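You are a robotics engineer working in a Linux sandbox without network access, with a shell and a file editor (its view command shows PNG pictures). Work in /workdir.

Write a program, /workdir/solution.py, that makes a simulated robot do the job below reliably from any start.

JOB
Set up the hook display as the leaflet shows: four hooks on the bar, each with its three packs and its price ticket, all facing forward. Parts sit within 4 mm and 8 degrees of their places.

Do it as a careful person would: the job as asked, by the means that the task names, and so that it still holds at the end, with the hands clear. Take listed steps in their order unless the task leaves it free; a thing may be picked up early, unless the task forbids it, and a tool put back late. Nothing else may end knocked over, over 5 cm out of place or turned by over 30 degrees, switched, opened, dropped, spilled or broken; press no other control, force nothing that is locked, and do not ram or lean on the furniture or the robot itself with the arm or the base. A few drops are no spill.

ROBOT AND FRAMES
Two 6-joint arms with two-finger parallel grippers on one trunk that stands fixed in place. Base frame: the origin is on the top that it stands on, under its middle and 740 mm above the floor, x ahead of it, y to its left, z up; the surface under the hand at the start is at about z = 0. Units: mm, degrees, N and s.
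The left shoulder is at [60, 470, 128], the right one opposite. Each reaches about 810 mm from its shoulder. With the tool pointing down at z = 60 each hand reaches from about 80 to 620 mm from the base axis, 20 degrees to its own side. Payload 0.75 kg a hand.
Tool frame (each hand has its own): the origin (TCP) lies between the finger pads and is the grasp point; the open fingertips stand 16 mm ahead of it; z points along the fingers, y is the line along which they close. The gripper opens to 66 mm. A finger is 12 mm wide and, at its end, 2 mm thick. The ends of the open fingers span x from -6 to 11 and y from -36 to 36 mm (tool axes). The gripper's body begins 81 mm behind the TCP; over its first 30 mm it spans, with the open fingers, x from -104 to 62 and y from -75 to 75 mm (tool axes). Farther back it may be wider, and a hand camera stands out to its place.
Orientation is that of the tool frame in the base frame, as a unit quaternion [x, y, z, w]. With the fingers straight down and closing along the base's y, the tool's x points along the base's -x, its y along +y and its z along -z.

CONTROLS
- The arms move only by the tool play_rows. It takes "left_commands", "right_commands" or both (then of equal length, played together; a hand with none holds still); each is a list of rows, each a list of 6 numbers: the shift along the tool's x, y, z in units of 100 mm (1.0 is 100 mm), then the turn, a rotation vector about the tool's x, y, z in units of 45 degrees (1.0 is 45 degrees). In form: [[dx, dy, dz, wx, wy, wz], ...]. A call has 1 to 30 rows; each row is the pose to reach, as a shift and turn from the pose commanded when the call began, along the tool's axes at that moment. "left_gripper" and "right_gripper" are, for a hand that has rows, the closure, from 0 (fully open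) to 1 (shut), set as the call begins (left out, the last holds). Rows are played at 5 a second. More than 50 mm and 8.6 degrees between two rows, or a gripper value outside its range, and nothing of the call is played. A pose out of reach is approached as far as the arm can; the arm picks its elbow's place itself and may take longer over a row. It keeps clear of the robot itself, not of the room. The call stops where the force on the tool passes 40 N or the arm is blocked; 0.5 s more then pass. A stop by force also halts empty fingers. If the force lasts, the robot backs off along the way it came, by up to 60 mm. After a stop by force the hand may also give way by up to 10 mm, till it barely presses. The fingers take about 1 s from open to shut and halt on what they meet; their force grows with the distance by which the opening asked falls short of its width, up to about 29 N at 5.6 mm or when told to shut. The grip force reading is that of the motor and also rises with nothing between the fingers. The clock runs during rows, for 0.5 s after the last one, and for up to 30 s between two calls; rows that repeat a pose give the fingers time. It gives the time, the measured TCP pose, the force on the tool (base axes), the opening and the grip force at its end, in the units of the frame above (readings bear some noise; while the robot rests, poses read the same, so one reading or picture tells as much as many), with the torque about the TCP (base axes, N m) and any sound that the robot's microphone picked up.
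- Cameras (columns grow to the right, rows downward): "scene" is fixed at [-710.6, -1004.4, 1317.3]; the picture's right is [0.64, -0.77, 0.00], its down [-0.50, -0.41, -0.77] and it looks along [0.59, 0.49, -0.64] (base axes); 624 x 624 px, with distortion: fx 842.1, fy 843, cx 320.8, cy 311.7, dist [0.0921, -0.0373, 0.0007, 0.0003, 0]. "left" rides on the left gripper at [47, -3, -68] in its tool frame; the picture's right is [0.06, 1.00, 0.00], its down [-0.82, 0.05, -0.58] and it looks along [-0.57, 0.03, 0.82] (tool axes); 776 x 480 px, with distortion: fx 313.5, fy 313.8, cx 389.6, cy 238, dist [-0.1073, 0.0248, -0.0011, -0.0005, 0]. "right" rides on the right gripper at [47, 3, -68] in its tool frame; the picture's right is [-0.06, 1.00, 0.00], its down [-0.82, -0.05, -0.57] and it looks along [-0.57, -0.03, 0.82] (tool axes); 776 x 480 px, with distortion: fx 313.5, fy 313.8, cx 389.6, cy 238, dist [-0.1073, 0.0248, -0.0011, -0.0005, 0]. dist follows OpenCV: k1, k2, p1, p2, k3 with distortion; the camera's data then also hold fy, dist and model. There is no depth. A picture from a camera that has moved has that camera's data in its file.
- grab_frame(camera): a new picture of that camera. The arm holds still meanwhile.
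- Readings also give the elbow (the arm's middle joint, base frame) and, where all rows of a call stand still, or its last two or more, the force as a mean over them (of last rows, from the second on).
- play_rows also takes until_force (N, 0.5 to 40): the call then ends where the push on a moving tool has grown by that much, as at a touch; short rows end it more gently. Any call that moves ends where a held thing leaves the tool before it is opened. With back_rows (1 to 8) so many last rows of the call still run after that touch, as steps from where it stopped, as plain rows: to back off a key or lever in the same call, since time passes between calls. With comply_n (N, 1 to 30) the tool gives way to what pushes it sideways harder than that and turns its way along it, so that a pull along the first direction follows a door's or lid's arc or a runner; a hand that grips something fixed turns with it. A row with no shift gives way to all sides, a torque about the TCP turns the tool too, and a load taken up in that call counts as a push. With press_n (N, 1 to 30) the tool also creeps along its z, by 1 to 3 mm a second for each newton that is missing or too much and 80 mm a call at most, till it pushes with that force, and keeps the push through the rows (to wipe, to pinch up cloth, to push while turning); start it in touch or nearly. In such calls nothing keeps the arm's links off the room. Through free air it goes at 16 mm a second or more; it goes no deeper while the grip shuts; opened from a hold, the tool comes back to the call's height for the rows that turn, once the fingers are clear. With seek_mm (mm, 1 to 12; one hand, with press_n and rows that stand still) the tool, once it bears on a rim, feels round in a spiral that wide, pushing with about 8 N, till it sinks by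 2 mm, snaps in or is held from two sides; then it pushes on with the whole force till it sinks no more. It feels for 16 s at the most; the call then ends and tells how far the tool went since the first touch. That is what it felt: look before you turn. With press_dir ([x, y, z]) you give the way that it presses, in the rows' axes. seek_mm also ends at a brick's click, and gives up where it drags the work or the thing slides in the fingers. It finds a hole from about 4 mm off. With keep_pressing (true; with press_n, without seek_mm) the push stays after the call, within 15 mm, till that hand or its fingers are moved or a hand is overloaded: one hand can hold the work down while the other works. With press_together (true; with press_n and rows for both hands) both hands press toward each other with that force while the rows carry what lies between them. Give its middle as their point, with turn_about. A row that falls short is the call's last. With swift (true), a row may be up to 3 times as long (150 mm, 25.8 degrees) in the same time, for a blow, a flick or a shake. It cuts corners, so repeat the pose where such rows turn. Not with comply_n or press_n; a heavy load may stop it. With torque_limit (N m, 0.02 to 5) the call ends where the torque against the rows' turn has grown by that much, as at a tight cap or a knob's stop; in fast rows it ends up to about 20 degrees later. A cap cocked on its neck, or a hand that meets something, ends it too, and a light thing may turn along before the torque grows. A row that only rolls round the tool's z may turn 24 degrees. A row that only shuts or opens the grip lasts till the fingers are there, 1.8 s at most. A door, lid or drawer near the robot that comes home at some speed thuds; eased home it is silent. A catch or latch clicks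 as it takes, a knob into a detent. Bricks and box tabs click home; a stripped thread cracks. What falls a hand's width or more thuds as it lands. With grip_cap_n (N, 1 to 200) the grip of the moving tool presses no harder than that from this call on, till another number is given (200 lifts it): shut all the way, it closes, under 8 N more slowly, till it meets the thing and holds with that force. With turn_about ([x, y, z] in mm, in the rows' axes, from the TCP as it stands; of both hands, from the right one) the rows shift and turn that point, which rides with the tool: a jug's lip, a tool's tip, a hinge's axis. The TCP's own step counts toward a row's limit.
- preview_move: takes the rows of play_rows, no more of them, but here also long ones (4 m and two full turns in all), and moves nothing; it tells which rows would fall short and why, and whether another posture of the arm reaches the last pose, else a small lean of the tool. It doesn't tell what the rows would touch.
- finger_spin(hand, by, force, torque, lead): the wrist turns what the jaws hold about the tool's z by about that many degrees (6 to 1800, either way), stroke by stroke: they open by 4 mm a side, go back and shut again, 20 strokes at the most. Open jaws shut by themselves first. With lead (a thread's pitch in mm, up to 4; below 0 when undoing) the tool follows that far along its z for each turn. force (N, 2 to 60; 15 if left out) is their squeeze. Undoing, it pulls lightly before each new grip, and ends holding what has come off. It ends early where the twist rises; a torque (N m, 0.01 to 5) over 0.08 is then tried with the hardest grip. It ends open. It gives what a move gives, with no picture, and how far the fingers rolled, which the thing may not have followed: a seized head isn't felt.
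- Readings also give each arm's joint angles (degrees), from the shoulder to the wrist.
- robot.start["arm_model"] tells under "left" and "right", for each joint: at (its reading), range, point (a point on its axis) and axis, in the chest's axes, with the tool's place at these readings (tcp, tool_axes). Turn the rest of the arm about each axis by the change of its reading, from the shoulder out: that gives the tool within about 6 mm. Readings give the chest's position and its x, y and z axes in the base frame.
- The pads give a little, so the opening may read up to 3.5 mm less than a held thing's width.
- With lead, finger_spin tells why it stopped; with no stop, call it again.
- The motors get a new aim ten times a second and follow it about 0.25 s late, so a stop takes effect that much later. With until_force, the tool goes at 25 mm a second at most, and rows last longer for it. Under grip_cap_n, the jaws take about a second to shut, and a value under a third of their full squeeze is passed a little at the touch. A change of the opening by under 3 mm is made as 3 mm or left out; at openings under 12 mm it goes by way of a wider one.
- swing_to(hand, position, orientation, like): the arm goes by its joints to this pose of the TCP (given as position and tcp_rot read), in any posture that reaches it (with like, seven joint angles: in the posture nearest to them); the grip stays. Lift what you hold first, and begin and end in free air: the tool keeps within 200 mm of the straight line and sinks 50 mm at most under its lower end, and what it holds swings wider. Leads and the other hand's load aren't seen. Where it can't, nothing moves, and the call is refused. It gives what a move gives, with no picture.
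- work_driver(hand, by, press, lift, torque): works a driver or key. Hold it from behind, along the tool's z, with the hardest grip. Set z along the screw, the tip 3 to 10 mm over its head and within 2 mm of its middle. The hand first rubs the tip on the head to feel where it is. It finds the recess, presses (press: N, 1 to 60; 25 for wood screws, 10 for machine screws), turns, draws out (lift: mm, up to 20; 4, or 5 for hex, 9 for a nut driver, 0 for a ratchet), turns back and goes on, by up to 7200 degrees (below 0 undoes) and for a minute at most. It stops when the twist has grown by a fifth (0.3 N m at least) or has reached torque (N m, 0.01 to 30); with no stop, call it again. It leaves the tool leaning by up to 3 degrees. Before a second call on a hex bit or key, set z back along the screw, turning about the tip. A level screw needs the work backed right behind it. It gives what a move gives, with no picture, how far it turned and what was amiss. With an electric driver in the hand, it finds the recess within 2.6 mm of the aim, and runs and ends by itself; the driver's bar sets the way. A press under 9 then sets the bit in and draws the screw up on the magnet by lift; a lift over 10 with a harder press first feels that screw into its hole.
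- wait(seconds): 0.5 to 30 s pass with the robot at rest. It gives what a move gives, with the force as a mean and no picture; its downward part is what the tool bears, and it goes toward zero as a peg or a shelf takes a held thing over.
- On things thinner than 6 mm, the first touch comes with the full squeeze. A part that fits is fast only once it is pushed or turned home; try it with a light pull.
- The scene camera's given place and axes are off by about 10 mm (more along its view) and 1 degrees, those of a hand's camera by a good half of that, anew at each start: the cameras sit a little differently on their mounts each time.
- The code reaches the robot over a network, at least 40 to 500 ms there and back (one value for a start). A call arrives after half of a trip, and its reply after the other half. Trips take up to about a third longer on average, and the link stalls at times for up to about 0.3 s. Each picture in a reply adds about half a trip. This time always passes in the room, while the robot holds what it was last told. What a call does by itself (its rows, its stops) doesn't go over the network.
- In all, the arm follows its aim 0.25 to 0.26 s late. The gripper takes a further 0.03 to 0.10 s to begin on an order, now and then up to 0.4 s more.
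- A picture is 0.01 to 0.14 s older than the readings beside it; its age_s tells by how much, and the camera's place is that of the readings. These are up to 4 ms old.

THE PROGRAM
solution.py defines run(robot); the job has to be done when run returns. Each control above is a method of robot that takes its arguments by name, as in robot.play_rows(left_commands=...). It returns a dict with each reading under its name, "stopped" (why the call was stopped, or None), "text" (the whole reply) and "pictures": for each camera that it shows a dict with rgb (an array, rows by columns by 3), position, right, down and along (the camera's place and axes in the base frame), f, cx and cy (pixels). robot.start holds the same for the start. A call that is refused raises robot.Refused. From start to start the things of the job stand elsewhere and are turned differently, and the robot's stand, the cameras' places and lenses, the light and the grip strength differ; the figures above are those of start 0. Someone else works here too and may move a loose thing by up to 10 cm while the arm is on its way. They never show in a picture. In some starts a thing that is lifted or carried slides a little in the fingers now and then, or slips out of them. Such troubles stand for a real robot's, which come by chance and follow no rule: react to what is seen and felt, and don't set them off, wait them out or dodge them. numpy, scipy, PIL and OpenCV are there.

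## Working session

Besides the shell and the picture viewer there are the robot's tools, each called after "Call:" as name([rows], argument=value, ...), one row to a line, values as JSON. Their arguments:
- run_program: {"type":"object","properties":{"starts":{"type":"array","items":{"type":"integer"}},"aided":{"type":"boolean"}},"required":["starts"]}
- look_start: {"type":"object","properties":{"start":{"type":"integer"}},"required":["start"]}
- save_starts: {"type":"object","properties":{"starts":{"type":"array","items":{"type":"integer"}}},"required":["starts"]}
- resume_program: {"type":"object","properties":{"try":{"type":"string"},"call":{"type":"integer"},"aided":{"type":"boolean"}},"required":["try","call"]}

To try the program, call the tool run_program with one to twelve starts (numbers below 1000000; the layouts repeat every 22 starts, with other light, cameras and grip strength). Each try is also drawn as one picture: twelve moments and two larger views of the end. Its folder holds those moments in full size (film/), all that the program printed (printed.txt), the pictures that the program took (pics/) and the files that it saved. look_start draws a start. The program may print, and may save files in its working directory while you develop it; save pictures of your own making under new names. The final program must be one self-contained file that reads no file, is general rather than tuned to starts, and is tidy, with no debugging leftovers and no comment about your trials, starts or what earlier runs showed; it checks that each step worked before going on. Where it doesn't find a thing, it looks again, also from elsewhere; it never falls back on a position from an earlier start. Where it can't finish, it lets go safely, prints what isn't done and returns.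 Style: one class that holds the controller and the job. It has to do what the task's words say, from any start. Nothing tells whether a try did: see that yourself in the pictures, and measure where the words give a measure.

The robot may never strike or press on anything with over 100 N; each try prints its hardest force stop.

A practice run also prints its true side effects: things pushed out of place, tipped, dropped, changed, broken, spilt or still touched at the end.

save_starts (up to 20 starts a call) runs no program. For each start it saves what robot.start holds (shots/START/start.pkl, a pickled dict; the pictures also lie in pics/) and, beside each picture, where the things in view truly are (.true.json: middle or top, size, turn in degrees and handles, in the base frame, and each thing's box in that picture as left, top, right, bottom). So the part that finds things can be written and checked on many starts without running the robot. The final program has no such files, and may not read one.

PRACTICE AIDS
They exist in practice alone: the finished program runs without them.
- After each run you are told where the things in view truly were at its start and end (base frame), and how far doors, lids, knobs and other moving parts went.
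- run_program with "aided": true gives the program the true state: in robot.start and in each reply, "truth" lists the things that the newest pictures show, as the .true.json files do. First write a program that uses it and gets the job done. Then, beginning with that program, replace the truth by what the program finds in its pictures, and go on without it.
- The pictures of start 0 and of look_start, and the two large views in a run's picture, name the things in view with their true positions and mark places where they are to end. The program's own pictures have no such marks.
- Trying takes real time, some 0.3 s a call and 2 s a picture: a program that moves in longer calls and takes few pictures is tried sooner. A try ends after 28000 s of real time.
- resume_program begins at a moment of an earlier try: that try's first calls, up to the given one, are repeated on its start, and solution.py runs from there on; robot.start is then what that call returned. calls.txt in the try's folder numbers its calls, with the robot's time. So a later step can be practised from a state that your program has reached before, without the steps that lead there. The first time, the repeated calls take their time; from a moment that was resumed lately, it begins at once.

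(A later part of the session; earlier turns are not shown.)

```bash
cd /workdir && cat src/d_bench.py
```

```text
# ---------------------------------------------------------------------------------------- bench

class Bench:
    """What the pictures have shown of the table and all that stands on it."""

    def __init__(self, origin, arms, dice):
        self.origin, self.arms, self.dice = origin, arms, dice
        self.stand = Body(STAND, pose(origin))
        self.fixtures, self.leeway = {}, {}
        for name, (shape, offset, leeway) in FIXTURES.items():
            self.fixtures[name] = Body(shape, pose(origin + offset))
            self.leeway[name] = np.array([leeway, leeway, 0.5, 0.1, 0.1, leeway / 5])
        self.fixed = [self.stand, *self.fixtures.values(), Body(WALL, pose(origin)), Body(MAST, np.eye(4))]
        self.fixed += [Body(SOCKET, pose(arm.shoulder * [1, 1, 0])) for arm in arms]
        self.display = Body(DISPLAY, pose(origin))
        self.middle = X * (origin[0] - 215)  # where both hands reach well
        self.steps = display_slots(origin)
        self.slots = [slot for step in self.steps for slot in step]
        self.parts = []
        self.corners = TABLE + origin[:2]
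        cells = np.mgrid[tuple(slice(low + 20, high, 25) for low, high in self.corners.T)].reshape(2, -1).T
        cells = np.c_[cells, np.full(len(cells), 20)]
        for body in self.fixed:
            cells = cells[body.shape.distance(apply(inverse(body.pose), cells)) > 3]
        self.cells, self.unseen = cells, np.ones(len(cells))

    @staticmethod
    def find_stand(view, wrist):
        """The stand's origin, or None. Its lean in the picture is put down to a turn of the wrist."""
        found = []
        for x, y in itertools.product(range(350, 501, 50), range(-160, 161, 40)):
            stand = Body(STAND, pose((x, y, 0))).loosen([18, 18, 14, 3, 3, 3])
            share = hunt(view, stand, [stand], tries=1)
            found.append((share * min(view.support(stand)[1] / 350, 1), stand.pose))
            if found[-1][0] > 0.8:
                break
        share, at = max(found, key=lambda entry: entry[0])
        return (wrist + (at[:3, 3] - wrist) @ at[:3, :3]) * [1, 1, 0] if share > 0.55 else None

    def missing(self):
        """The kinds of which too few parts are known for sure."""
        return [kind for kind, count in COUNTS.items() if sum(p.kind is kind and p.trusted for p in self.parts) < count]

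    def loose(self):
        return [part for part in self.parts if not part.placed]

    def is_open(self, slot):
        """Whether a slot is empty and can be filled: its hook hangs, and no pack hangs in front of it."""
        return not slot.filled and (slot.hook is None or slot.hook.filled and not any(
            other.kind is slot.kind and other.filled and other.place[0] < slot.place[0] for other in self.slots))

    def doubt_all(self):
        """Has every part looked at once more."""
        for part in self.parts:
            part.doubt_left, part.looks = 0.26, 2

    def things(self, *without):
        """All bodies but the arms, what they hold, and those named."""
        without += tuple(arm.load for arm in self.arms)
        return [body for body in self.fixed + self.parts if body not in without]

    def lasting(self, part):
        """The bodies, other than a part, that cannot be cleared away."""
        return [body for body in self.things(part) if body in self.fixed or body.slot or body.kind.name == 'ticket']

    def on_table(self, points):
        return ((points[..., :2] > self.corners[0] + 5) & (points[..., :2] < self.corners[1] - 5)).all(-1)

    def forget(self, part):
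        self.parts.remove(part)
        if part.slot:
            part.slot.part = None
        distance = np.linalg.norm((self.cells - part.middle)[:, :2], axis=1)
        self.unseen = np.maximum(self.unseen, np.exp(-(distance / (150 if part.trusted else 50)) ** 2))

    def study(self, view, arm):
        """Learns from a picture where the camera and the things are."""
        bodies = self.things()
        for other in self.arms:
            bodies += other.bodies()[-2:] if other is arm else other.bodies()
        self.locate(view, arm, bodies)
        if view.located:
            self.locate_fixtures(view, bodies)
        for other in self.arms:
            if other is not arm and other.load:
                self.watch(view, other)
        for part in sorted(self.parts, key=lambda p: np.linalg.norm(p.middle - view.eye)):
            if part in bodies and not self.review(view, part, bodies):
                self.forget(part)
                bodies.remove(part)
        if self.missing():
            puzzling = self.discover(view, bodies)
            self.unseen *= 1 - self.coverage(view, self.cells, bodies) * np.where(
                view.read(puzzling, view.project(self.cells)[0]), 0.5, 0.97)
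        missing = self.missing()
        self.parts = [part for part in self.parts if part.trusted or part.kind in missing]
        if not missing:
            self.unseen[:] = 0.02

    def find_in_hand(self, view, arm):
        """Measures how the load sits between the fingers. Returns how well the picture bears that out.
        A ticket that is held by its faces shows only its edge, and so only how its plane lies."""
        own = copy.copy(view)
        own.pose = arm.mount
        grip, best = arm.grip, 0.0
        part = Part(arm.load.kind, None)
        part.pivot, part.front = apply(grip.tool, FINGERTIP - 6 * Z), arm.load.front
        spreads = ([2, 0.7, 2, 1.5, 3, 1.5], [4, 1, 6, 3, 10, 3], [7, 2, 10, 10, 25, 10])
        if part.kind.name == 'ticket' and grip.width < 6:
            spreads = ([0.01, 0.5, 0.01, 1, 0.01, 1],)
        for level, spread in enumerate(spreads):
            for share in (0, 1, 0.5) if grip.hold else (0,):
                if level < 2 or best < 0.7:
                    part.pose = inverse(between(grip.tool, grip.other, share))
                    hunt(own, part.loosen(spread), [part])
                    share, match = self.judge(own, part, [])
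                    if share > 0.1 and match > best + 0.04 * max(level, 1):
                        best, found = match, part.pose
        if best > 0.45:
            part.pose = found
            self.read_print(own, part, [])
            grip.tool, arm.load.front = inverse(part.pose), part.front
        return best

    def watch(self, view, arm):
        """Measures an arm's load in a picture that the other hand took."""
        part, bodies = arm.load, self.things() + arm.bodies()[1:]
        before, across = part.pose, abs(arm.tool[:3, 1])
        slop = 0.5 if view.located and arm.view.located else 3
        for size in (1.5, 7):
            if self.judge(view, part, bodies)[0] > 0.3:
                spread = np.r_[size * np.sqrt(1 - across ** 2) + slop, 1.5 * size * across + 0.7 + slop / 2]
                hunt(view, part.loosen(spread), [part], bodies)
                part.spread = None
                if self.judge(view, part, bodies)[1] > 0.7 - size / 60:
                    arm.grip.tool, part.seen = inverse(part.pose) @ arm.tool, view.number
                    return
                part.pose = before

    def locate(self, view, arm, bodies):
        """Finds the camera's true pose from the stand, if enough of that is in sight."""
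        marks = [self.stand] + [self.fixtures[name] for name in ('rail', 'rack') if self.leeway[name][:2].max() < 2]
        if sum(view.support(mark, bodies)[1] for mark in marks) < 70:
            return
        slopes = arm.error_slopes(arm.read)
        spread = np.hypot(1.5 * np.sqrt(np.diag(slopes @ arm.errors.doubt @ slopes.T)), [1.5] * 3 + [0.3] * 3)
        view.pivot = inverse(arm.mount)[:3, 3]
        view.loosen(spread)
        support = hunt(view, view, marks, bodies, tries=2)
        stray = np.linalg.norm(difference(view.pose, view.anchor, view.pivot) / spread)
        view.located = support > 0.55 and stray < 5
        if view.located:
            arm.calibrate(view.pose @ inverse(arm.mount), view.doubt)
        else:
            view.pose = view.anchor
        view.spread = None

    def locate_fixtures(self, view, bodies):
        """Narrows down where the rail, the ticket rack and the leaflet stand."""
        for name, body in self.fixtures.items():
            leeway, before = self.leeway[name], body.pose
            if leeway[:2].max() > 1.5 and view.support(body, bodies)[1] > 90:
                if hunt(view, body.loosen(leeway), [body], bodies) > 0.7:
                    blur = np.sqrt(np.diag(view.doubt))[:3].max() * np.array([1, 1, 0, 0, 0, 0.2])
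                    self.leeway[name] = np.minimum(leeway, 3 * np.sqrt(np.diag(body.doubt)) + blur + 0.3)
                else:
                    body.pose = before
                body.spread = None

    @staticmethod
    def coverage(view, points, bodies):
        """How well a view shows each point: 1 near and in plain sight, 0 hidden."""
        pixels, depth = view.project(points)
        seen = (depth > 40) & (abs(pixels - view.centre) < view.centre * [0.85, 0.88]).all(1)
        worth = np.clip((700 - np.linalg.norm(points - view.eye, axis=1)) / 250, 0, 1) * seen
        seen = worth > 0
        worth[seen] *= ~view.hidden(points[seen], bodies)
        return worth

    @staticmethod
    def judge(view, part, bodies):
        """The share of a part that is in sight, and how well (0 to 1) the picture bears it out."""
        kind = part.kind
        facing, seen, pixels = view.sees(part, kind.skin, kind.normals, bodies)
        if seen.sum() < 8:
            return 0.0, 0.0
        support, count = view.support(part, bodies)
        if kind.colour:
            paint = view.read((view.tint if kind.name == 'pack' else view.paint)[kind.colour], pixels)
            painted = max(paint[which].sum() / (which.sum() + 0.5) for which in (seen, seen & ~kind.printed))
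            support = min(support + 0.1, painted + (0.05 if kind.name == 'pack' else 0.45), (support + painted) / 2 + 0.05)
        return seen.sum() / facing.sum() * min(count / 25, 1), support

    def review(self, view, part, bodies):
        """Follows a known part in a new picture. False if it is not there any more."""
        distance = np.linalg.norm(part.middle - view.eye)
        if distance > 650 or view.project(part.middle)[1] < 0:
            return True
        share, _ = self.judge(view, part, bodies)
        if share < 0.3:
            return True
        before, results = part.pose, []
        if part.slot:
            rest = part.slot.rest() @ (HALF_TURN if before[0, 0] < 0 else np.eye(4))
            anchors = [(shifted(rest, (before - rest)[:3, 3] * (part.kind.play[:3] > 1.5)), part.kind.play)]
        else:
            anchors = [(rest, np.array([4, 4, 1.2, 1, 1, 3.5])) for rest in self.rests_near(part)]
        if not anchors or part.slot:
            anchors.append((before, np.array([3, 3, 3, 4, 4, 4])))
        for widely, (anchor, spread) in itertools.product((False, True), anchors):
            if results and max(results)[0] > (0.6 if part.slot else 0.7 if widely else 1):
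                break
            part.pose = anchor
            if not widely:
                fit([view], [part.loosen(spread)], bodies, (min(3 + 900 / distance, 9), 4, 2, 2))
            elif share > 0.45 and distance < 500:
                hunt(view, part.loosen(1.7 * spread), [part], bodies)
            else:
                break
            share, match = self.judge(view, part, bodies)
            results.append((match - 0.05 * widely - 0.06 * (anchor is before), len(results), share, match, part.pose))
        share, match, part.pose = max(results)[2:]
        part.spread = None
        range_ = distance / max(share, 0.1)
        if match > 0.55 and range_ < 1.3 * part.nearest + 60:
            part.nearest = range_
        else:
            part.pose = before
        if match > 0.55:
            if part.slot is None or not part.placed:
                self.read_print(view, part, bodies)
            part.seen = view.number
            part.doubt_left *= 1 - 0.85 * np.clip((match - 0.5) * 4, 0, 1) * np.clip((750 - range_) / 350, 0, 1)
        if not part.trusted and part.slot is None:
            return match > 0.6 or share < 0.6 or range_ > 1.2 * part.nearest
        if match > 0.4 or share < 0.75 or distance > 450:
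            return True
        if part.slot and part.trusted:
            part.doubt_left, part.looks = 0.5, 0
            return True
        return False

    def sockets(self):
        return [self.fixtures['rack'].pose @ pose(place) for place in RACK_SOCKETS]

    def rests_near(self, part):
        """The poses near that of a part in which it would rest on the table or in the rack."""
        found = [at for socket in self.sockets() for at in (socket, socket @ HALF_TURN)
                 if part.kind.name == 'ticket' and np.linalg.norm(difference(at, part.pose)) < 14]
        for rest, twin in itertools.product(part.kind.rests, (np.eye(4), HALF_TURN)[:2 if part.kind.colour else 1]):
            rest = rest @ twin
            if angle(rest[2, :3], part.pose[2, :3]) < 13 and abs(rest[2, 3] - part.pose[2, 3]) < 10:
                spin = part.pose[:3, :3] @ rest[:3, :3].T
                at = pose(rotation=turn(Z * bearing(spin[:2, 0] + spin[1::-1, 1] * [1, -1]))) @ rest
                at = shifted(at, (part.middle - apply(at, part.shape.middle)) * [1, 1, 0])
                if not any(np.allclose(at, other) for other in found):
                    found.append(at)
        return found

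    @staticmethod
    def read_print(view, part, bodies):
        """Tells a part's coloured front from its pale back, and turns its pose round if need be."""
        kind = part.kind
        if kind.colour is None:
            return
        face = kind.skin[kind.printed]
        inner = kind.printed & ((kind.skin > face.min(0) + 5) & (kind.skin < face.max(0) - 5))[:, 1:].all(1)
        _, seen, pixels = view.sees(part, kind.skin[inner], kind.normals[inner], bodies)
        if seen.sum() > 15:
            painted = view.read(view.paint[kind.colour], pixels[seen]).mean() / (0.3 if kind.name == 'pack' else 0.12)
            area = cv2.contourArea(cv2.convexHull(pixels[seen].astype(np.float32)))
            part.front -= kind.normals[inner][seen][0, 0] * np.clip(painted - 1, -1, 1) * min(area / 600, 2)
        if part.front < 0:
            part.pose, part.front = part.pose @ HALF_TURN, -part.front

    def discover(self, view, bodies):
        """Looks for the missing parts. Returns a mask of what stays unexplained."""
        grid = np.stack(np.meshgrid(*map(np.arange, view.size)), -1)[::4, ::4]
        riders = view.silhouette([(shape, view.pose @ at) for shape, at in view.riders], 5)
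        puzzling = np.zeros(view.valid.shape, bool)

        def over_table(level):
            points = view.on_level(grid, level)
            near = self.on_table(points) & (np.linalg.norm(points - view.eye, axis=-1) < 680)
            return cv2.resize(near.astype(np.uint8), tuple(view.size)) > 0

        def covered(which, grow):
            return view.silhouette([(b.shape, b.pose) for b in which], grow)

        self.try_seats(view, bodies)
        for colour in COLOURS:
            kinds = [kind for kind in self.missing() if kind.colour == colour]
            if kinds:
                twins = [b for b in bodies if isinstance(b, Part) and b.kind.colour == colour]
                mask = (view.paint[colour] & over_table(40) & ~riders & ~covered(twins, 5)
                        & ~covered([self.fixtures['leaflet']], 3))
                puzzling |= self.explain(view, mask, kinds, bodies)
        if HOOKS in self.missing():
            paint = cv2.dilate(np.any(list(view.paint.values()), 0).astype(np.uint8), np.ones((9, 9))) > 0
            mask = ((view.gradients(view.smooth)[2] > 0.45) & view.valid & over_table(0) & ~riders & ~paint
                    & ~covered(bodies, 6))
            puzzling |= self.explain(view, mask, [HOOKS], bodies)
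        return cv2.dilate(puzzling.astype(np.uint8), np.ones((15, 15))) > 0

    def admit(self, view, part, bodies):
        share, _ = self.judge(view, part, bodies)
        part.nearest, part.seen = np.linalg.norm(part.middle - view.eye) / share, view.number
        self.read_print(view, part, bodies)
        self.parts.append(part)
        bodies.append(part)

    def try_seats(self, view, bodies):
        """Looks for missing parts in the sockets of the rack and in the empty slots."""
        tickets = list(TICKETS.values())
        seats = [(at, tickets, None) for at in self.sockets()]
        seats += [(slot.way()[-1], tickets if slot.kind in tickets else [slot.kind], slot) for slot in self.slots
                  if slot.part is None and (slot.hook is None or slot.hook.filled)]
        for at, kinds, slot in seats:
            for kind in (kind for kind in kinds if kind in self.missing()):
                part = Part(kind, at)
                if np.linalg.norm(part.middle - view.eye) > 520 or self.judge(view, part, bodies)[0] < 0.6 or \
                        any(np.linalg.norm(part.middle - other.middle) < 15 for other in self.parts):
                    break
                fit([view], [part.loosen([2.5, 2.5, 1, 1, 2, 1.5])], bodies, (6, 4, 2, 2))
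                part.spread = None
                if self.judge(view, part, bodies)[1] > 0.68:
                    part.slot, part.front = slot, 1.5
                    if slot:
                        slot.part = part
                    self.admit(view, part, bodies)

    def explain(self, view, mask, kinds, bodies):
        """Adds the parts that account for the blobs of a mask. Returns the blobs that are left."""
        count, labels = cv2.connectedComponents(cv2.dilate(mask.astype(np.uint8), np.ones((7, 7))))
        sizes = np.bincount(labels[mask], minlength=count)
        left = np.zeros_like(mask)
        for label in np.argsort(-sizes)[:6]:
            for _ in range(3):
                blob = mask & (labels == label)
                pixels = np.argwhere(blob)[:, ::-1]
                if len(pixels) < 50:
                    break
                scale = (view.on_level(pixels.mean(0), 30) - view.eye) @ view.pose[:3, 2] / view.f
                if len(pixels) * scale ** 2 < 170 if kinds[0].colour else np.ptp(pixels, axis=0).max() * scale < 25:
                    break
                part = self.identify(view, mask, pixels, kinds, bodies)
                if part is None:
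                    left |= blob
                    break
                self.admit(view, part, bodies)
                mask = mask & ~view.silhouette([(part.shape, part.pose)], 5)
        return left

    def identify(self, view, mask, pixels, kinds, bodies):
        """The part that best accounts for some pixels of a mask, or None. It is first taken to be
        upright, then to rest in another way, and at last to lean on something."""
        paint = cv2.GaussianBlur(mask.astype(np.float32), (0, 0), 2)
        near = np.linalg.norm(view.on_level(pixels.mean(0), 30) - view.eye) < 430
        tumbled = Rotation.random(400, rng=self.dice).as_matrix()
        room, found = Room(self.things()), []
        for stage, count in enumerate((3000, 6000, 12000)[:2 + near]):
            for kind in kinds:
                rests = kind.rests[(kind.rests[:, 2, 2] > 0.9) == (stage == 0)]
                if stage == 2:
                    rests = np.array([grounded(kind.shape, rotation) for rotation in tumbled])
                if not len(rests):
                    continue
                for at in view.guesses(kind, pixels, rests, paint if kind.colour else None, self.dice, count)[:3 + stage]:
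                    part = Part(kind, at).loosen([6, 6, 2, 2, 3, 10] if stage < 2 else [10] * 6)
                    fit([view], [part], bodies, (5, 3, 2, 2))
                    part.spread = None
                    share, match = self.judge(view, part, bodies)
                    outline = view.silhouette([(part.shape, part.pose)], 3)
                    accounted = (mask & outline).sum() / min(len(pixels), outline.sum() * (0.4 if kind.colour else 0.3) + 1)
                    gaps = [distance for distance, body in room.gaps([(part.shape, part.pose)], 6) if body]
                    if (share > (0.55, 0.75, 0.8)[stage] and match > (0.64, 0.68, 0.72)[stage] and accounted > 0.5
                            and self.on_table(part.middle) and min(gaps, default=0) > -7 and (gaps or stage < 2)
                            and all(np.linalg.norm(part.pose[:3, 3] - other.pose[:3, 3]) > 20 for other in self.parts)):
                        found.append((match + 0.3 * (mask & outline).sum() / len(pixels) - 0.04 * stage, match, part))
            if found and max(match for _, match, _ in found) > 0.8:
                break
        return max(found, key=lambda entry: entry[0])[2] if found else None
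```

```bash
cd /workdir && cat src/e_plan.py; sed -n 1,330p src/f_job.py
```

```text
# ------------------------------------------------------------------------------------- planning

class Station:
    """A place where a part is taken up, put down or handed over, with the part's poses on the way there."""

    def __init__(self, shape, way, bodies, slot=None, cost=0, taking=None):
        self.shape, self.way, self.bodies, self.slot, self.cost = shape, way, bodies, slot, cost
        self.taking = taking  # the other hand's move
        self.strain, self.access = functools.cache(self.strain), functools.cache(self.access)

    def rooms(self):
        """The surroundings, and the part by itself."""
        return Room(self.bodies), Room([Body(self.shape, self.way[-1])])

    def strain(self, arm, grip):
        """A quick measure of how near the arm would come to its limits."""
        ends = [arm.joints(at @ grip.tool) for at in (self.way[0], self.way[-1])]
        slack, elbow = min(map(arm.slack, ends)), min(joints[2] for joints in ends)
        return max(1 - slack / 14, 0) + max(2 - elbow / 18, 0) ** 2 if slack > -6 else np.inf

    def access(self, arm, grip, needed=2.0):
        """What the lack of room costs, and the tool's pose from which the open hand comes in."""
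        tool = self.way[-1] @ grip.tool
        held = self.sweep(arm, [at @ grip.tool for at in self.way[::-1]], grip.width, self.rooms[0], needed)
        if held >= 0:
            for far, back in itertools.product((48, 28), (-tool[:3, 2], unit(Z - tool[:3, 2]), Z)):
                outside = shifted(tool, back * far)
                empty = self.sweep(arm, [tool, outside], grip.opening, self.rooms[0], needed)
                if empty >= 0 and self.frees([tool, outside], grip.opening, needed):
                    return 2.5 * (1 - min(held, empty)) ** 2 + (48 - far) / 40, outside
        return np.inf, None

    def way_in(self, arm, grip):
        """That pose, or None; once the move is under way, less room will do."""
        return next((outside for needed in (2.0, -1.0)
                     if (outside := self.access(arm, grip, needed)[1]) is not None), None)

    def frees(self, tools, width, needed):
        """Whether the open hand passes the part along some poses."""
        return all(self.rooms[1].clear(hand(tool, width), needed) for tool in stepped(tools, 10))

    def admits(self, arm, tool):
        """Whether the arm, from its elbow to the middle line of its hand, fits at a pose."""
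        return (arm.slack(arm.joints(tool) * [1, 1, 1, 1, 1, 0]) > -4
                and self.rooms[0].clear([(SPINE, tool)] + arm.links(tool, 0)[3:], -1))

    def rate(self, arm, grip):
        """A measure, in mm, of the room that a grip leaves; below zero where there is none."""
        tool, least, lacking = self.way[-1] @ grip.tool, 13.0, 0.0
        for at in (tool, self.way[0] @ grip.tool, shifted(tool, tool[:3, 2] * -28)):
            if grip.skew > grip.hold.skew or lacking < -40 or not self.admits(arm, at):
                return -np.inf
            links, slack = arm.links(at, grip.opening), arm.slack(arm.joints(arm.reading_for(at)))
            gaps = [distance for distance, _ in self.rooms[0].gaps(links, 13)] + [4 * slack - 3]
            if at is tool:
                gaps += [4 * distance - 5 for distance, body in self.rooms[1].gaps(links[:3], 4.5) if body]
            least, lacking = min(least, *gaps), lacking + sum(min(distance, 0) for distance in gaps)
        return least + 0.3 * lacking - 0.1 * grip.skew

    def polish(self, arm, grip, step, dice):
        """The rating of the best grip found within some degrees of a given one, and that grip."""
        best = self.rate(arm, grip)
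        for _ in range(25):
            tried = grip.hold.grip(np.clip(grip.shares + dice.normal(size=3) * step / 25, 0, 1),
                                   turn(dice.normal(size=3) * step) @ grip.tool[:3, :3])
            if (worth := self.rate(arm, tried)) > best:
                best, grip = worth, tried
        return best, grip

    def improvise(self, arm, holds, dice):
        """Searches all ways to pinch the part for those that leave an arm the most room."""
        found = []
        for axes in Rotation.random(9000, rng=dice).as_matrix():
            hold, shares = holds[dice.integers(len(holds))], dice.uniform(size=3)
            if len(found) < 2400 and self.way[-1][2, :3] @ axes[:, 2] < 0 and \
                    self.admits(arm, self.way[-1] @ hold.grip(shares, axes).tool):
                grips = [hold.grip(shares, axes @ turn(Z * roll)) for roll in range(0, 360, 20)]
                found += [(self.rate(arm, grip), grip) for grip in grips]
        for count, step in ((24, 7), (12, 4), (6, 2.5), (6, 1.2)):
            found = [self.polish(arm, grip, step, dice)
                     for worth, grip in sorted(found, key=lambda entry: -entry[0])[:count] if worth > -np.inf]
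        return [grip for worth, grip in found if worth > -2]

    @staticmethod
    def sweep(arm, tools, width, room, needed):
        """The room that the arm has along some poses: 1 is ample, below 0 too little."""
        least, before = 11.0, None
        for tool in stepped(tools, 17):
            joints = arm.reach(tool, needed)
            if joints is None or before is not None and abs(joints - before).max() > 20:
                return -1
            least, before = room.clearance(arm.links(tool, width), least), joints
            if least < needed:
                return -1
        return (least - needed) / (11 - needed)


Move = collections.namedtuple('Move', 'cost arm part grip stations')  # the first station is its goal


def feasible(moves, most=None, spent=frozenset()):
    """Yields the moves that can be made, with their full cost, roughly from the cheapest on. It tries
    so many at the most, and none whose goal is spent."""
    bounds = [move.cost + sum(s.strain(move.arm, move.grip) for s in move.stations) for move in moves]
    for k in itertools.islice((k for k in np.argsort(bounds) if spent.isdisjoint(moves[k].stations)), most):
        move, cost = moves[k], bounds[k]
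        for station in move.stations:
            if cost < np.inf:
                cost += station.access(move.arm, move.grip)[0]
        if cost < np.inf:
            yield move._replace(cost=cost)


def cheapest(moves, among=8):
    return min(itertools.islice(feasible(moves), among), key=lambda move: move.cost, default=None)


def travel_length(a, b):
    """About how far the hand goes between two sets of joint angles."""
    return np.linalg.norm((a - b) * [9, 9, 7, 4, 5, 4], axis=-1)


def detours(arm, start, goal, dice):
    """Joint angles by way of which a route may lead."""
    nodes = []
    for end in (start, goal):
        tool = arm.frames(end)[5]
        inward = unit((arm.shoulder - tool[:3, 3]) * [1, 1, 0])
        steps = [Z * up + back for up in (50, 110, 170) for back in (0, 70 * inward)]
        steps += [-70 * X, -70 * X + 90 * Z, -80 * tool[:3, 2]]
        nodes += [arm.joints(shifted(tool, step)) for step in steps]
        nodes += [end - [0, back, 0, 0, 0, 0] for back in (12, 30)]
    for share in dice.uniform(size=30):
        nodes.append(np.clip(start + (goal - start) * share + dice.normal(size=6) * [18, 12, 16, 20, 18, 25]
                             - [0, 18, 0, 0, 0, 0], *arm.limits.T))
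    return [joints for joints in nodes if arm.slack(joints) >= 0]


def height(placed):
    """How high the hand and its load are, up to where nothing is in their way."""
    return min(lowest(placed[:-4]), HEADROOM)


def escape(arm, joints, room, dice, margin, climb):
    """Joint angles that lead in small steps out of a tight place, always toward more room."""
    def cramp(tool):
        joints = arm.joints(tool)
        slack, placed = arm.slack(joints), arm.laden(joints)
        if slack < min(arm.slack(path[0]), 0) or abs(joints - path[-1]).max() > 15:
            return np.inf
        return sum((24 - distance) ** 4 for distance, _ in room.gaps(placed, 24)) / 2000 - climb * height(placed)

    path, step = [joints], np.r_[Z, 0, 0, 0]
    for _ in range(24):
        tool, placed = arm.frames(path[-1])[5], arm.laden(path[-1])
        if room.clear(placed, margin) and (climb < 0.2 or height(placed) == HEADROOM):
            break
        for scatter in (0.8, 0.4, 0.2):
            steps = unit(np.vstack([step, step + dice.normal(size=(12, 6)) * scatter]))
            tools = [nudged(tool, step * [14, 14, 14, 3, 3, 3], tool[:3, 3]) for step in steps]
            best = np.argmin(cramps := [cramp(at) for at in tools])
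            step = steps[best]
        if cramps[best] < cramp(tool):
            path.append(arm.joints(tools[best]))
    return path


def connect(arm, start, goal, room, dice, margin):
    """Joint angles that lead to a goal clear of everything, and above the loose things if that can
    be; None if none are found."""
    def passable(i, j):
        count = int(lengths[i, j] / (1.5 * margin)) + 1
        for share in sorted(np.arange(1, count + 1) / count, key=lambda s: s * 7.3 % 1):
            joints = nodes[i] + (nodes[j] - nodes[i]) * share
            placed = arm.laden(joints)
            needed = min(margin, *(at_ends - 1.5 + 0.1 * travel_length(joints, nodes[:2])))
            if height(placed) < min(heights[i], heights[j]) - 12 or not room.clear(placed, needed):
                return False
        return True

    nodes = np.array([start, goal] + detours(arm, start, goal, dice))
    placings = [arm.laden(joints) for joints in nodes]
    at_ends = np.array([room.clearance(placed, 30) for placed in placings[:2]])
    keep = [k for k, placed in enumerate(placings) if k < 2 or room.clear(placed, margin)]
    nodes, heights = nodes[keep], np.array([height(placings[k]) for k in keep])
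    places = np.array([placings[k][-5][1][:2, 3] for k in keep])
    low = np.minimum((HEADROOM - heights) / 40, 2)
    lengths = travel_length(nodes[:, None], nodes[None])
    costs = lengths + 90 + 1.5 * (low[:, None] + low) * np.linalg.norm(places[:, None] - places, axis=2)
    checked = set()
    for _ in range(60):
        previous = dijkstra(costs, indices=1, return_predecessors=True)[1]
        if previous[0] < 0:
            break
        path = [0]
        while path[-1] != 1:
            path.append(previous[path[-1]])
        for i, j in zip(path, path[1:]):
            if (i, j) not in checked and not passable(i, j):
                costs[i, j] = costs[j, i] = np.inf
                break
            checked.add((i, j))
        else:
            return list(nodes[path[1:]])
    return None


def route(arm, start, goal, room, dice):
    """The same, begun and ended in small steps where there is little room."""
    for margin, climb in ((20, 0.05), (12, 0.1), (20, 0.3), (12, 0.3), (6, 0.3)):
        out, back = (escape(arm, end, room, dice, 9 + 30 * climb, climb) for end in (start, goal))
        middle = connect(arm, out[-1], back[-1], room, dice, margin)
        if middle is not None:
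            return out[1:] + middle + back[-2::-1]
    return None


# ------------------------------------------------------------------------------------------ job

class Setback(Exception):
    """A step did not work out; the job goes on from what is seen then."""


class Job:
    """The controller of both arms, and the job that it does with them."""

    def __init__(self, robot):
        self.robot = robot
        self.dice = np.random.default_rng(0)
        self.arms = [Arm(name, robot.start) for name in ('left', 'right')]
        self.bench = None

    def other(self, arm):
        return self.arms[arm is self.arms[0]]

    # ---------------------------------------------------------------------------------- motion

    def play(self, arm, poses, **options):
        """Commands some poses, one a row."""
        for k in range(0, len(poses), 20):
            batch = poses[k:k + 20]
            rows = [[*p[:3, 3] / 100, *turn_of(p) / 45] for p in inverse(arm.aim) @ batch]
            reply = self.robot.play_rows(**{arm.name + '_commands': rows}, **options)
            arm.aim = batch[-1]
            self.note(reply)
            if reply['stopped']:
                arm.lose_aim()
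                self.check_load(arm)
                raise Setback(f'the {arm.name} arm stopped: {reply["stopped"]}')
        self.check_load(arm)
        return reply

    def note(self, reply):
        for arm in self.arms:
            arm.note(reply)
            if arm.load:
                arm.load.pose = arm.tool @ inverse(arm.grip.tool)

    def check_load(self, arm):
        if arm.load and arm.width < arm.grip.least:
            part, arm.load = arm.load, None
            self.bench.forget(part)
            raise Setback(f'a {part.kind} slipped out of the {arm.name} hand')

    def follow(self, arm, path, touching=False):
        """Leads the joints through some angles, making up for their sag and friction."""
        ways, turned, poses = np.zeros(6), arm.angles, [arm.aim]
        for joints in path:
            ways = np.where(abs(joints - turned) > 0.08, np.sign(joints - turned), ways)
            turned = np.where((joints - turned) * ways > 0, joints, turned)
            last, goal = poses[-1], arm.command(joints, ways)
            step = difference(goal, last)
            count = int(max(np.linalg.norm(step[:3]) / 48, np.linalg.norm(step[3:]) / 8.4)) + 1
            poses += [between(last, goal, (k + 1) / count) for k in range(count)]
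        self.play(arm, poses[1:])
        if not touching:
            arm.learn_lag(ways)

    @staticmethod
    def eased(rows):
        """Shares of a move that takes so many rows at full speed, begun and ended gently."""
        steps = np.r_[0.4, np.ones(int(rows)), 0.4]
        return np.cumsum(steps) / steps.sum()

    def swing(self, arm, waypoints):
        """Goes from one set of joint angles to the next."""
        path, a = [], arm.angles
        for b in waypoints:
            tools = [arm.frames(a + (b - a) * share)[5] for share in np.linspace(0, 1, 6)]
            steps = np.array([difference(p, q) for p, q in zip(tools, tools[1:])]).reshape(-1, 2, 3)
            path += [a + (b - a) * share for share in self.eased(5 * (np.linalg.norm(steps, axis=2) / [42, 7.8]).max())]
            a = b
        self.follow(arm, path)

    def go(self, arm, goal):
        """Goes to some joint angles by a clear route."""
        room = Room(self.bench.things() + self.other(arm).bodies())
        waypoints = None if goal is None else route(arm, arm.angles, goal, room, self.dice)
        if waypoints is None:
            raise Setback(f'the {arm.name} arm finds no clear route')
        arm.away = True
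        self.swing(arm, waypoints)
        arm.away = goal is not arm.parked

    def travel(self, arm, goal):
        """The same, with the other arm out of the way unless that holds something."""
        other = self.other(arm)
        if other.away and not other.load:
            self.go(other, other.parked)
        self.go(arm, goal)

    def glide(self, arm, tools, pace=14, touching=False):
        """Moves the tool along straight lines, by so many mm a row."""
        path, a = [], arm.read
        for b in map(arm.reading_for, tools):
            rows = np.linalg.norm(difference(b, a) * [1, 1, 1, 3, 3, 3]) / pace
            path += [arm.joints(between(a, b, share)) for share in self.eased(rows)]
            a = b
        self.follow(arm, path, touching)

    def settle(self, arm, tool, within, point=(0, 0, 0)):
        """Brings a point of the tool to within some mm of its place, along each base axis. Every joint
        that is moved stops a little off its aim, so only those that matter are. Returns the miss."""
        weights = np.r_[np.ones(3) / within, np.ones(3) * 0.5]
        for attempt in range(12):
            miss = difference(tool, arm.tool, point)
            if np.linalg.norm(miss * weights) < 0.9 + attempt / 10 or attempt == (11 if np.linalg.norm(miss) < 5 else 3):
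                break
            levers = leverage(arm.read[:3, :3] @ point) @ arm.levers(arm.angles)[0] * weights[:, None]
            choices = []
            for used in list(itertools.product((0, 1), repeat=6))[1:]:
                step = np.linalg.solve((levers * used).T @ (levers * used) + np.eye(6) * 0.02,
                                       (levers * used).T @ (miss * weights))
                choices.append((np.sum((levers @ step - miss * weights) ** 2) + np.sum((0.12 * levers * used) ** 2)
                                + 9 * np.sum((abs(step) < 0.09) * used), step))
            self.follow(arm, [arm.angles + min(choices, key=lambda choice: choice[0])[1]])
        return difference(tool, arm.tool, point)[:3]

    def set_fingers(self, arm, width, squeeze=200):
        self.play(arm, [arm.aim], grip_cap_n=squeeze, **{arm.name + '_gripper': 1 - width / 66})

    # --------------------------------------------------------------------------------- looking

    def photograph(self, arm):
        view = View(self.robot.grab_frame(camera=arm.name)['pictures'][arm.name])
        arm.read, arm.view = view.pose @ inverse(arm.stated_mount), view
        view.riders = [(shape, inverse(arm.mount) @ at) for shape, at in fingers(arm.width) + [(YOKE, np.eye(4))]]
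        return view

    def look(self, arm):
        """Takes a picture and learns what it can from it."""
        view = self.photograph(arm)
        if arm.load:
            self.bench.find_in_hand(view, arm)
            view.riders.append((arm.load.shape, inverse(arm.grip.tool @ arm.mount)))
        view.pose = arm.tool @ arm.mount
        self.bench.study(view, arm)
        if arm.load:
            arm.load.pose = arm.tool @ inverse(arm.grip.tool)
        return view

    def get_ready(self):
        """Measures each camera's place against its fingers, then finds the stand."""
        for arm in self.arms:
            self.swing(arm, [arm.parked])
            for tilt in (65, 75, 55):
                self.swing(arm, [arm.joints(pose((390, arm.side * 330, 340), pointing(0, tilt)))])
                view = self.photograph(arm)
                view.pose, view.riders = arm.stated_mount, []
                if hunt(view, view.loosen([6, 6, 6, 0.4, 0.4, 0.4]), [Body(*f) for f in fingers(arm.width)]) > 0.8:
                    arm.mount = view.pose
                    break
            self.swing(arm, [arm.parked])
        for (x, y, heading), arm in itertools.product(((190, 210, -40), (160, 90, -15), (250, 330, -65)), self.arms):
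            self.swing(arm, [arm.joints(pose((x, arm.side * y, 330), pointing(arm.side * heading, 8)))])
            view = self.photograph(arm)
            view.pose = arm.tool @ arm.mount
            origin = Bench.find_stand(view, arm.tool[:3, 3])
            if origin is not None:
                self.bench, arm.away = Bench(origin, self.arms, self.dice), True
                self.bench.study(view, arm)
                return True
            self.swing(arm, [arm.parked])
        return False

    def outlooks(self, arm, points, heading=180, tilts=(-25, 30), ranges=(230, 420)):
        """Some poses of the tool, within reach, in which its camera is aimed at these points."""
        tools = []
        for target in self.dice.choice(points, 600):
            axes = pointing(self.dice.uniform(-heading, heading), self.dice.uniform(*tilts))
            ray = axes @ unit(np.array([self.dice.uniform(-0.7, -0.1), self.dice.uniform(-0.3, 0.3), 1]))
            tool = pose(target - ray * self.dice.uniform(*ranges) - axes @ arm.mount[:3, 3], axes)
            if HEADROOM + 25 < tool[2, 3] < 400 and len(tools) < 50 and arm.slack(arm.joints(tool)) > 4:
                tools.append(tool)
        return tools

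    def vantage(self, choices, points, then=None):
        """Of some tool poses for each arm, the arm and the joint angles that give the best view of
        some points, for the least travel to there and on to where the arm is to go then."""
        holders = [body for arm in self.arms if arm.load for body in arm.bodies()]
        bodies, options = self.bench.things() + holders, []
        for arm, tools in choices.items():
            view = copy.copy(arm.view)
            for tool in tools:
                view.pose, joints = tool @ arm.mount, arm.joints(tool)
                effort = travel_length(arm.angles, joints) + 700 * self.other(arm).away
                if then is not None:
                    effort += 3 * travel_length(joints, then)
                options.append((self.bench.coverage(view, points, bodies).mean() / (1500 + effort), arm, tool))
        room, holder = Room(bodies), Room(holders)
        for gain, arm, tool in sorted(options, key=lambda option: -option[0]):
            joints = arm.reach(tool)
            if gain > 0 and joints is not None:
                placed = arm.laden(joints)
                if height(placed) == HEADROOM and room.clear(placed, 18) and holder.clear(placed, 60):
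                    return arm, joints
        return None, None

    def survey(self):
        """Looks about till every part is found and has been seen well, or looking brings no more."""
        bench = self.bench
        for count in range(36):
            unsure, missing = [part for part in bench.parts if part.unsure], bench.missing()
            points = [bench.cells] + [part.surroundings() for part in unsure]
            if count % 3 == 2 and any(kind.name == 'ticket' for kind in missing):
                points += [apply(at, Z * 35) for at in bench.sockets()] * 6
            weights, points = bench.unseen * bool(missing), np.vstack(points)
            if not unsure and weights.sum() < 2:
                break
            weights = np.r_[weights, [4] * (len(points) - len(weights))]
            points = self.dice.choice(points, 300, p=weights / weights.sum())
            arm, joints = self.vantage({arm: self.outlooks(arm, points) for arm in self.arms}, points)
            if arm is None:
                break
            self.travel(arm, joints)
            view = self.look(arm)
            for part in unsure:
                part.looks += bench.coverage(view, part.middle[None], [])[0] + 0.15
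            bench.unseen *= 0.95

    # -------------------------------------------------------------------------------- planning

    def way_up(self, part, bodies):
        """The poses by which a part comes free, from the last one back to where it is."""
        if part.slot:
            way = part.slot.way()
            return [shifted(part.pose, (at - way[-1])[:3, 3]) for at in way]
        room, body = Room(bodies), lambda at: [(part.shape, at)]
        needed = min(room.clearance(body(part.pose), 5) - 1.5, 3) if part.pose[2, 3] > 0 else -9
        sideways = [turn(Z * (bearing(part.pose[:3, 0]) + a)) @ X * far
                    for far in (40, 80, 130) for a in (0, 180, 45, -45, 90, -90, 135, -135)]
        for steps in [[Z * 25]] + [[step + Z * 25, step + Z * 9, Z * 9] for step in sideways]:
            way = [shifted(part.pose, step) for step in steps] + [part.pose]
            if all(room.clear(body(at), needed + 0.5 * min(at[2, 3] - part.pose[2, 3], 6))
                                for at in stepped(way, 8)[:-1]):
                return way
        return [shifted(part.pose, Z * 25), part.pose]

    def source(self, part, bodies=None):
        bodies = self.bench.things(part) if bodies is None else bodies
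        for arm in self.arms:
            if arm.load is part:
                return Station(part.shape, [part.pose], bodies + arm.bodies()[1:])
        return Station(part.shape, self.way_up(part, bodies), bodies)

    def target(self, slot, part):
        return Station(part.shape, slot.way(), self.bench.things(part), slot, slot.failures)

    def pickups(self, part, bodies=None):
        """The ways to get hold of a part, as the beginnings of moves."""
        for arm in self.arms:
            if arm.load is part:
                return [Move(0, arm, part, arm.grip, ())]
        source = self.source(part, bodies)
        return [Move(grip.cost + 0.6 * self.other(arm).away + part.failures * self.dice.uniform(0.5, 1.5),
                     arm, part, grip, (source,)) for arm in self.arms for grip in part.kind.grips + part.grips]

    def awkwardness(self, part, bodies):
        """What it costs to get hold of a part among some bodies."""
        move = cheapest(self.pickups(part, bodies), 5)
        return move.cost - part.failures if move else np.inf

    def examine(self, part):
        """Searches for further grips if the usual ones leave little room at a part."""
        for bodies, bearable in ((self.bench.lasting(part), 3.5), (self.bench.things(part), 9)):
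            if part.searches < 6 and self.awkwardness(part, bodies) > bearable + 3 * bool(part.grips):
                part.searches += 1
                for arm in self.arms:
                    part.grips += self.source(part, bodies).improvise(arm, part.kind.holds, self.dice)
                return

    def delivery(self, parts, slots, bearable=np.inf):
        """The best move that takes one of the parts straight to one of the slots, unless it is too awkward."""
        moves = []
        for part in parts:
            pickups = [move for move in self.pickups(part) if move.grip.cost < FIRM]
            for target in (self.target(slot, part) for slot in slots if slot.kind is part.kind):
                moves += [move._replace(cost=move.cost + target.cost, stations=(target,) + move.stations)
                          for move in pickups]
        move = cheapest(moves)
        return move if move and move.cost < bearable + 2 * move.part.moves else None

    def spots(self, part, rest, avoid):
        """Free places on the table where a part could rest in a given way. They are clear of the
        display, unless the part is due and so will not stay."""
        bench = self.bench
        passing = avoid is None and any(slot.kind is part.kind for slot in self.due())
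        bodies = bench.things(part) + [bench.display] * (not passing)
        room, spots = Room(bodies), []
        cells = bench.cells[(bench.cells[:, 0] > 70) & (bench.cells[:, 0] < bench.origin[0] - 60)
                            & (abs(bench.cells[:, 1]) < 600)]
        if avoid is not None:
            cells = cells[np.linalg.norm((cells - avoid)[:, :2], axis=1) > 190]
        odds = 1 + 4 * (abs(cells[:, 1]) < 150)
        for space in (48, 32, 20):
            for cell in self.dice.choice(cells, 900, p=odds / odds.sum()):
                at = pose(rotation=turn(Z * self.dice.uniform(-180, 180) * self.dice.choice([0.2, 1]))) @ rest
                at = shifted(at, (cell - apply(at, part.shape.middle)) * [1, 1, 0])
                if len(spots) < 120 and room.clear([(part.shape, shifted(at, Z * 50))], space) and \
                        all(body is None for _, body in room.gaps([(part.shape, at)], 0.65 * space)):
                    hindering = gap(part.shape, at, DISPLAY, bench.display.pose, 48) < 48
                    if passing or not hindering:
                        spots.append(Station(part.shape, [shifted(at, Z * 40), at], bodies, None,
                                             (48 - space) / 14 + hindering))
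            if len(spots) > 80:
                break
        return spots

    def goals(self, part, most):
        """Some arms and grips, as moves, with which a part could be fitted once its turn has come."""
        bench, goals = self.bench, []
        slots = [slot for slot in bench.slots if slot.kind is part.kind and not slot.filled]
        for slot, arm in itertools.product(slots if part.kind is HOOKS else slots[:1], self.arms):
            target = Station(part.shape, slot.way(), bench.lasting(part))
            goals += itertools.islice(feasible([Move(grip.cost, arm, part, grip, (target,)) for grip in part.kind.firm]), most)
        return goals

    def relays(self, part, avoid=None):
        """Yields moves that put a part down elsewhere, the best first, each with whether the part
        could be taken to a slot from there."""
        goals, pickups = self.goals(part, 6), self.pickups(part)
        for rest in part.kind.rests[:3]:
            suited = [move for move in pickups if lowest([(HAND, rest @ move.grip.tool)]) > 8]
            by_arm = [feasible([move for move in suited if move.arm is arm]) for arm in self.arms]
            spots, tried = None, set()
```

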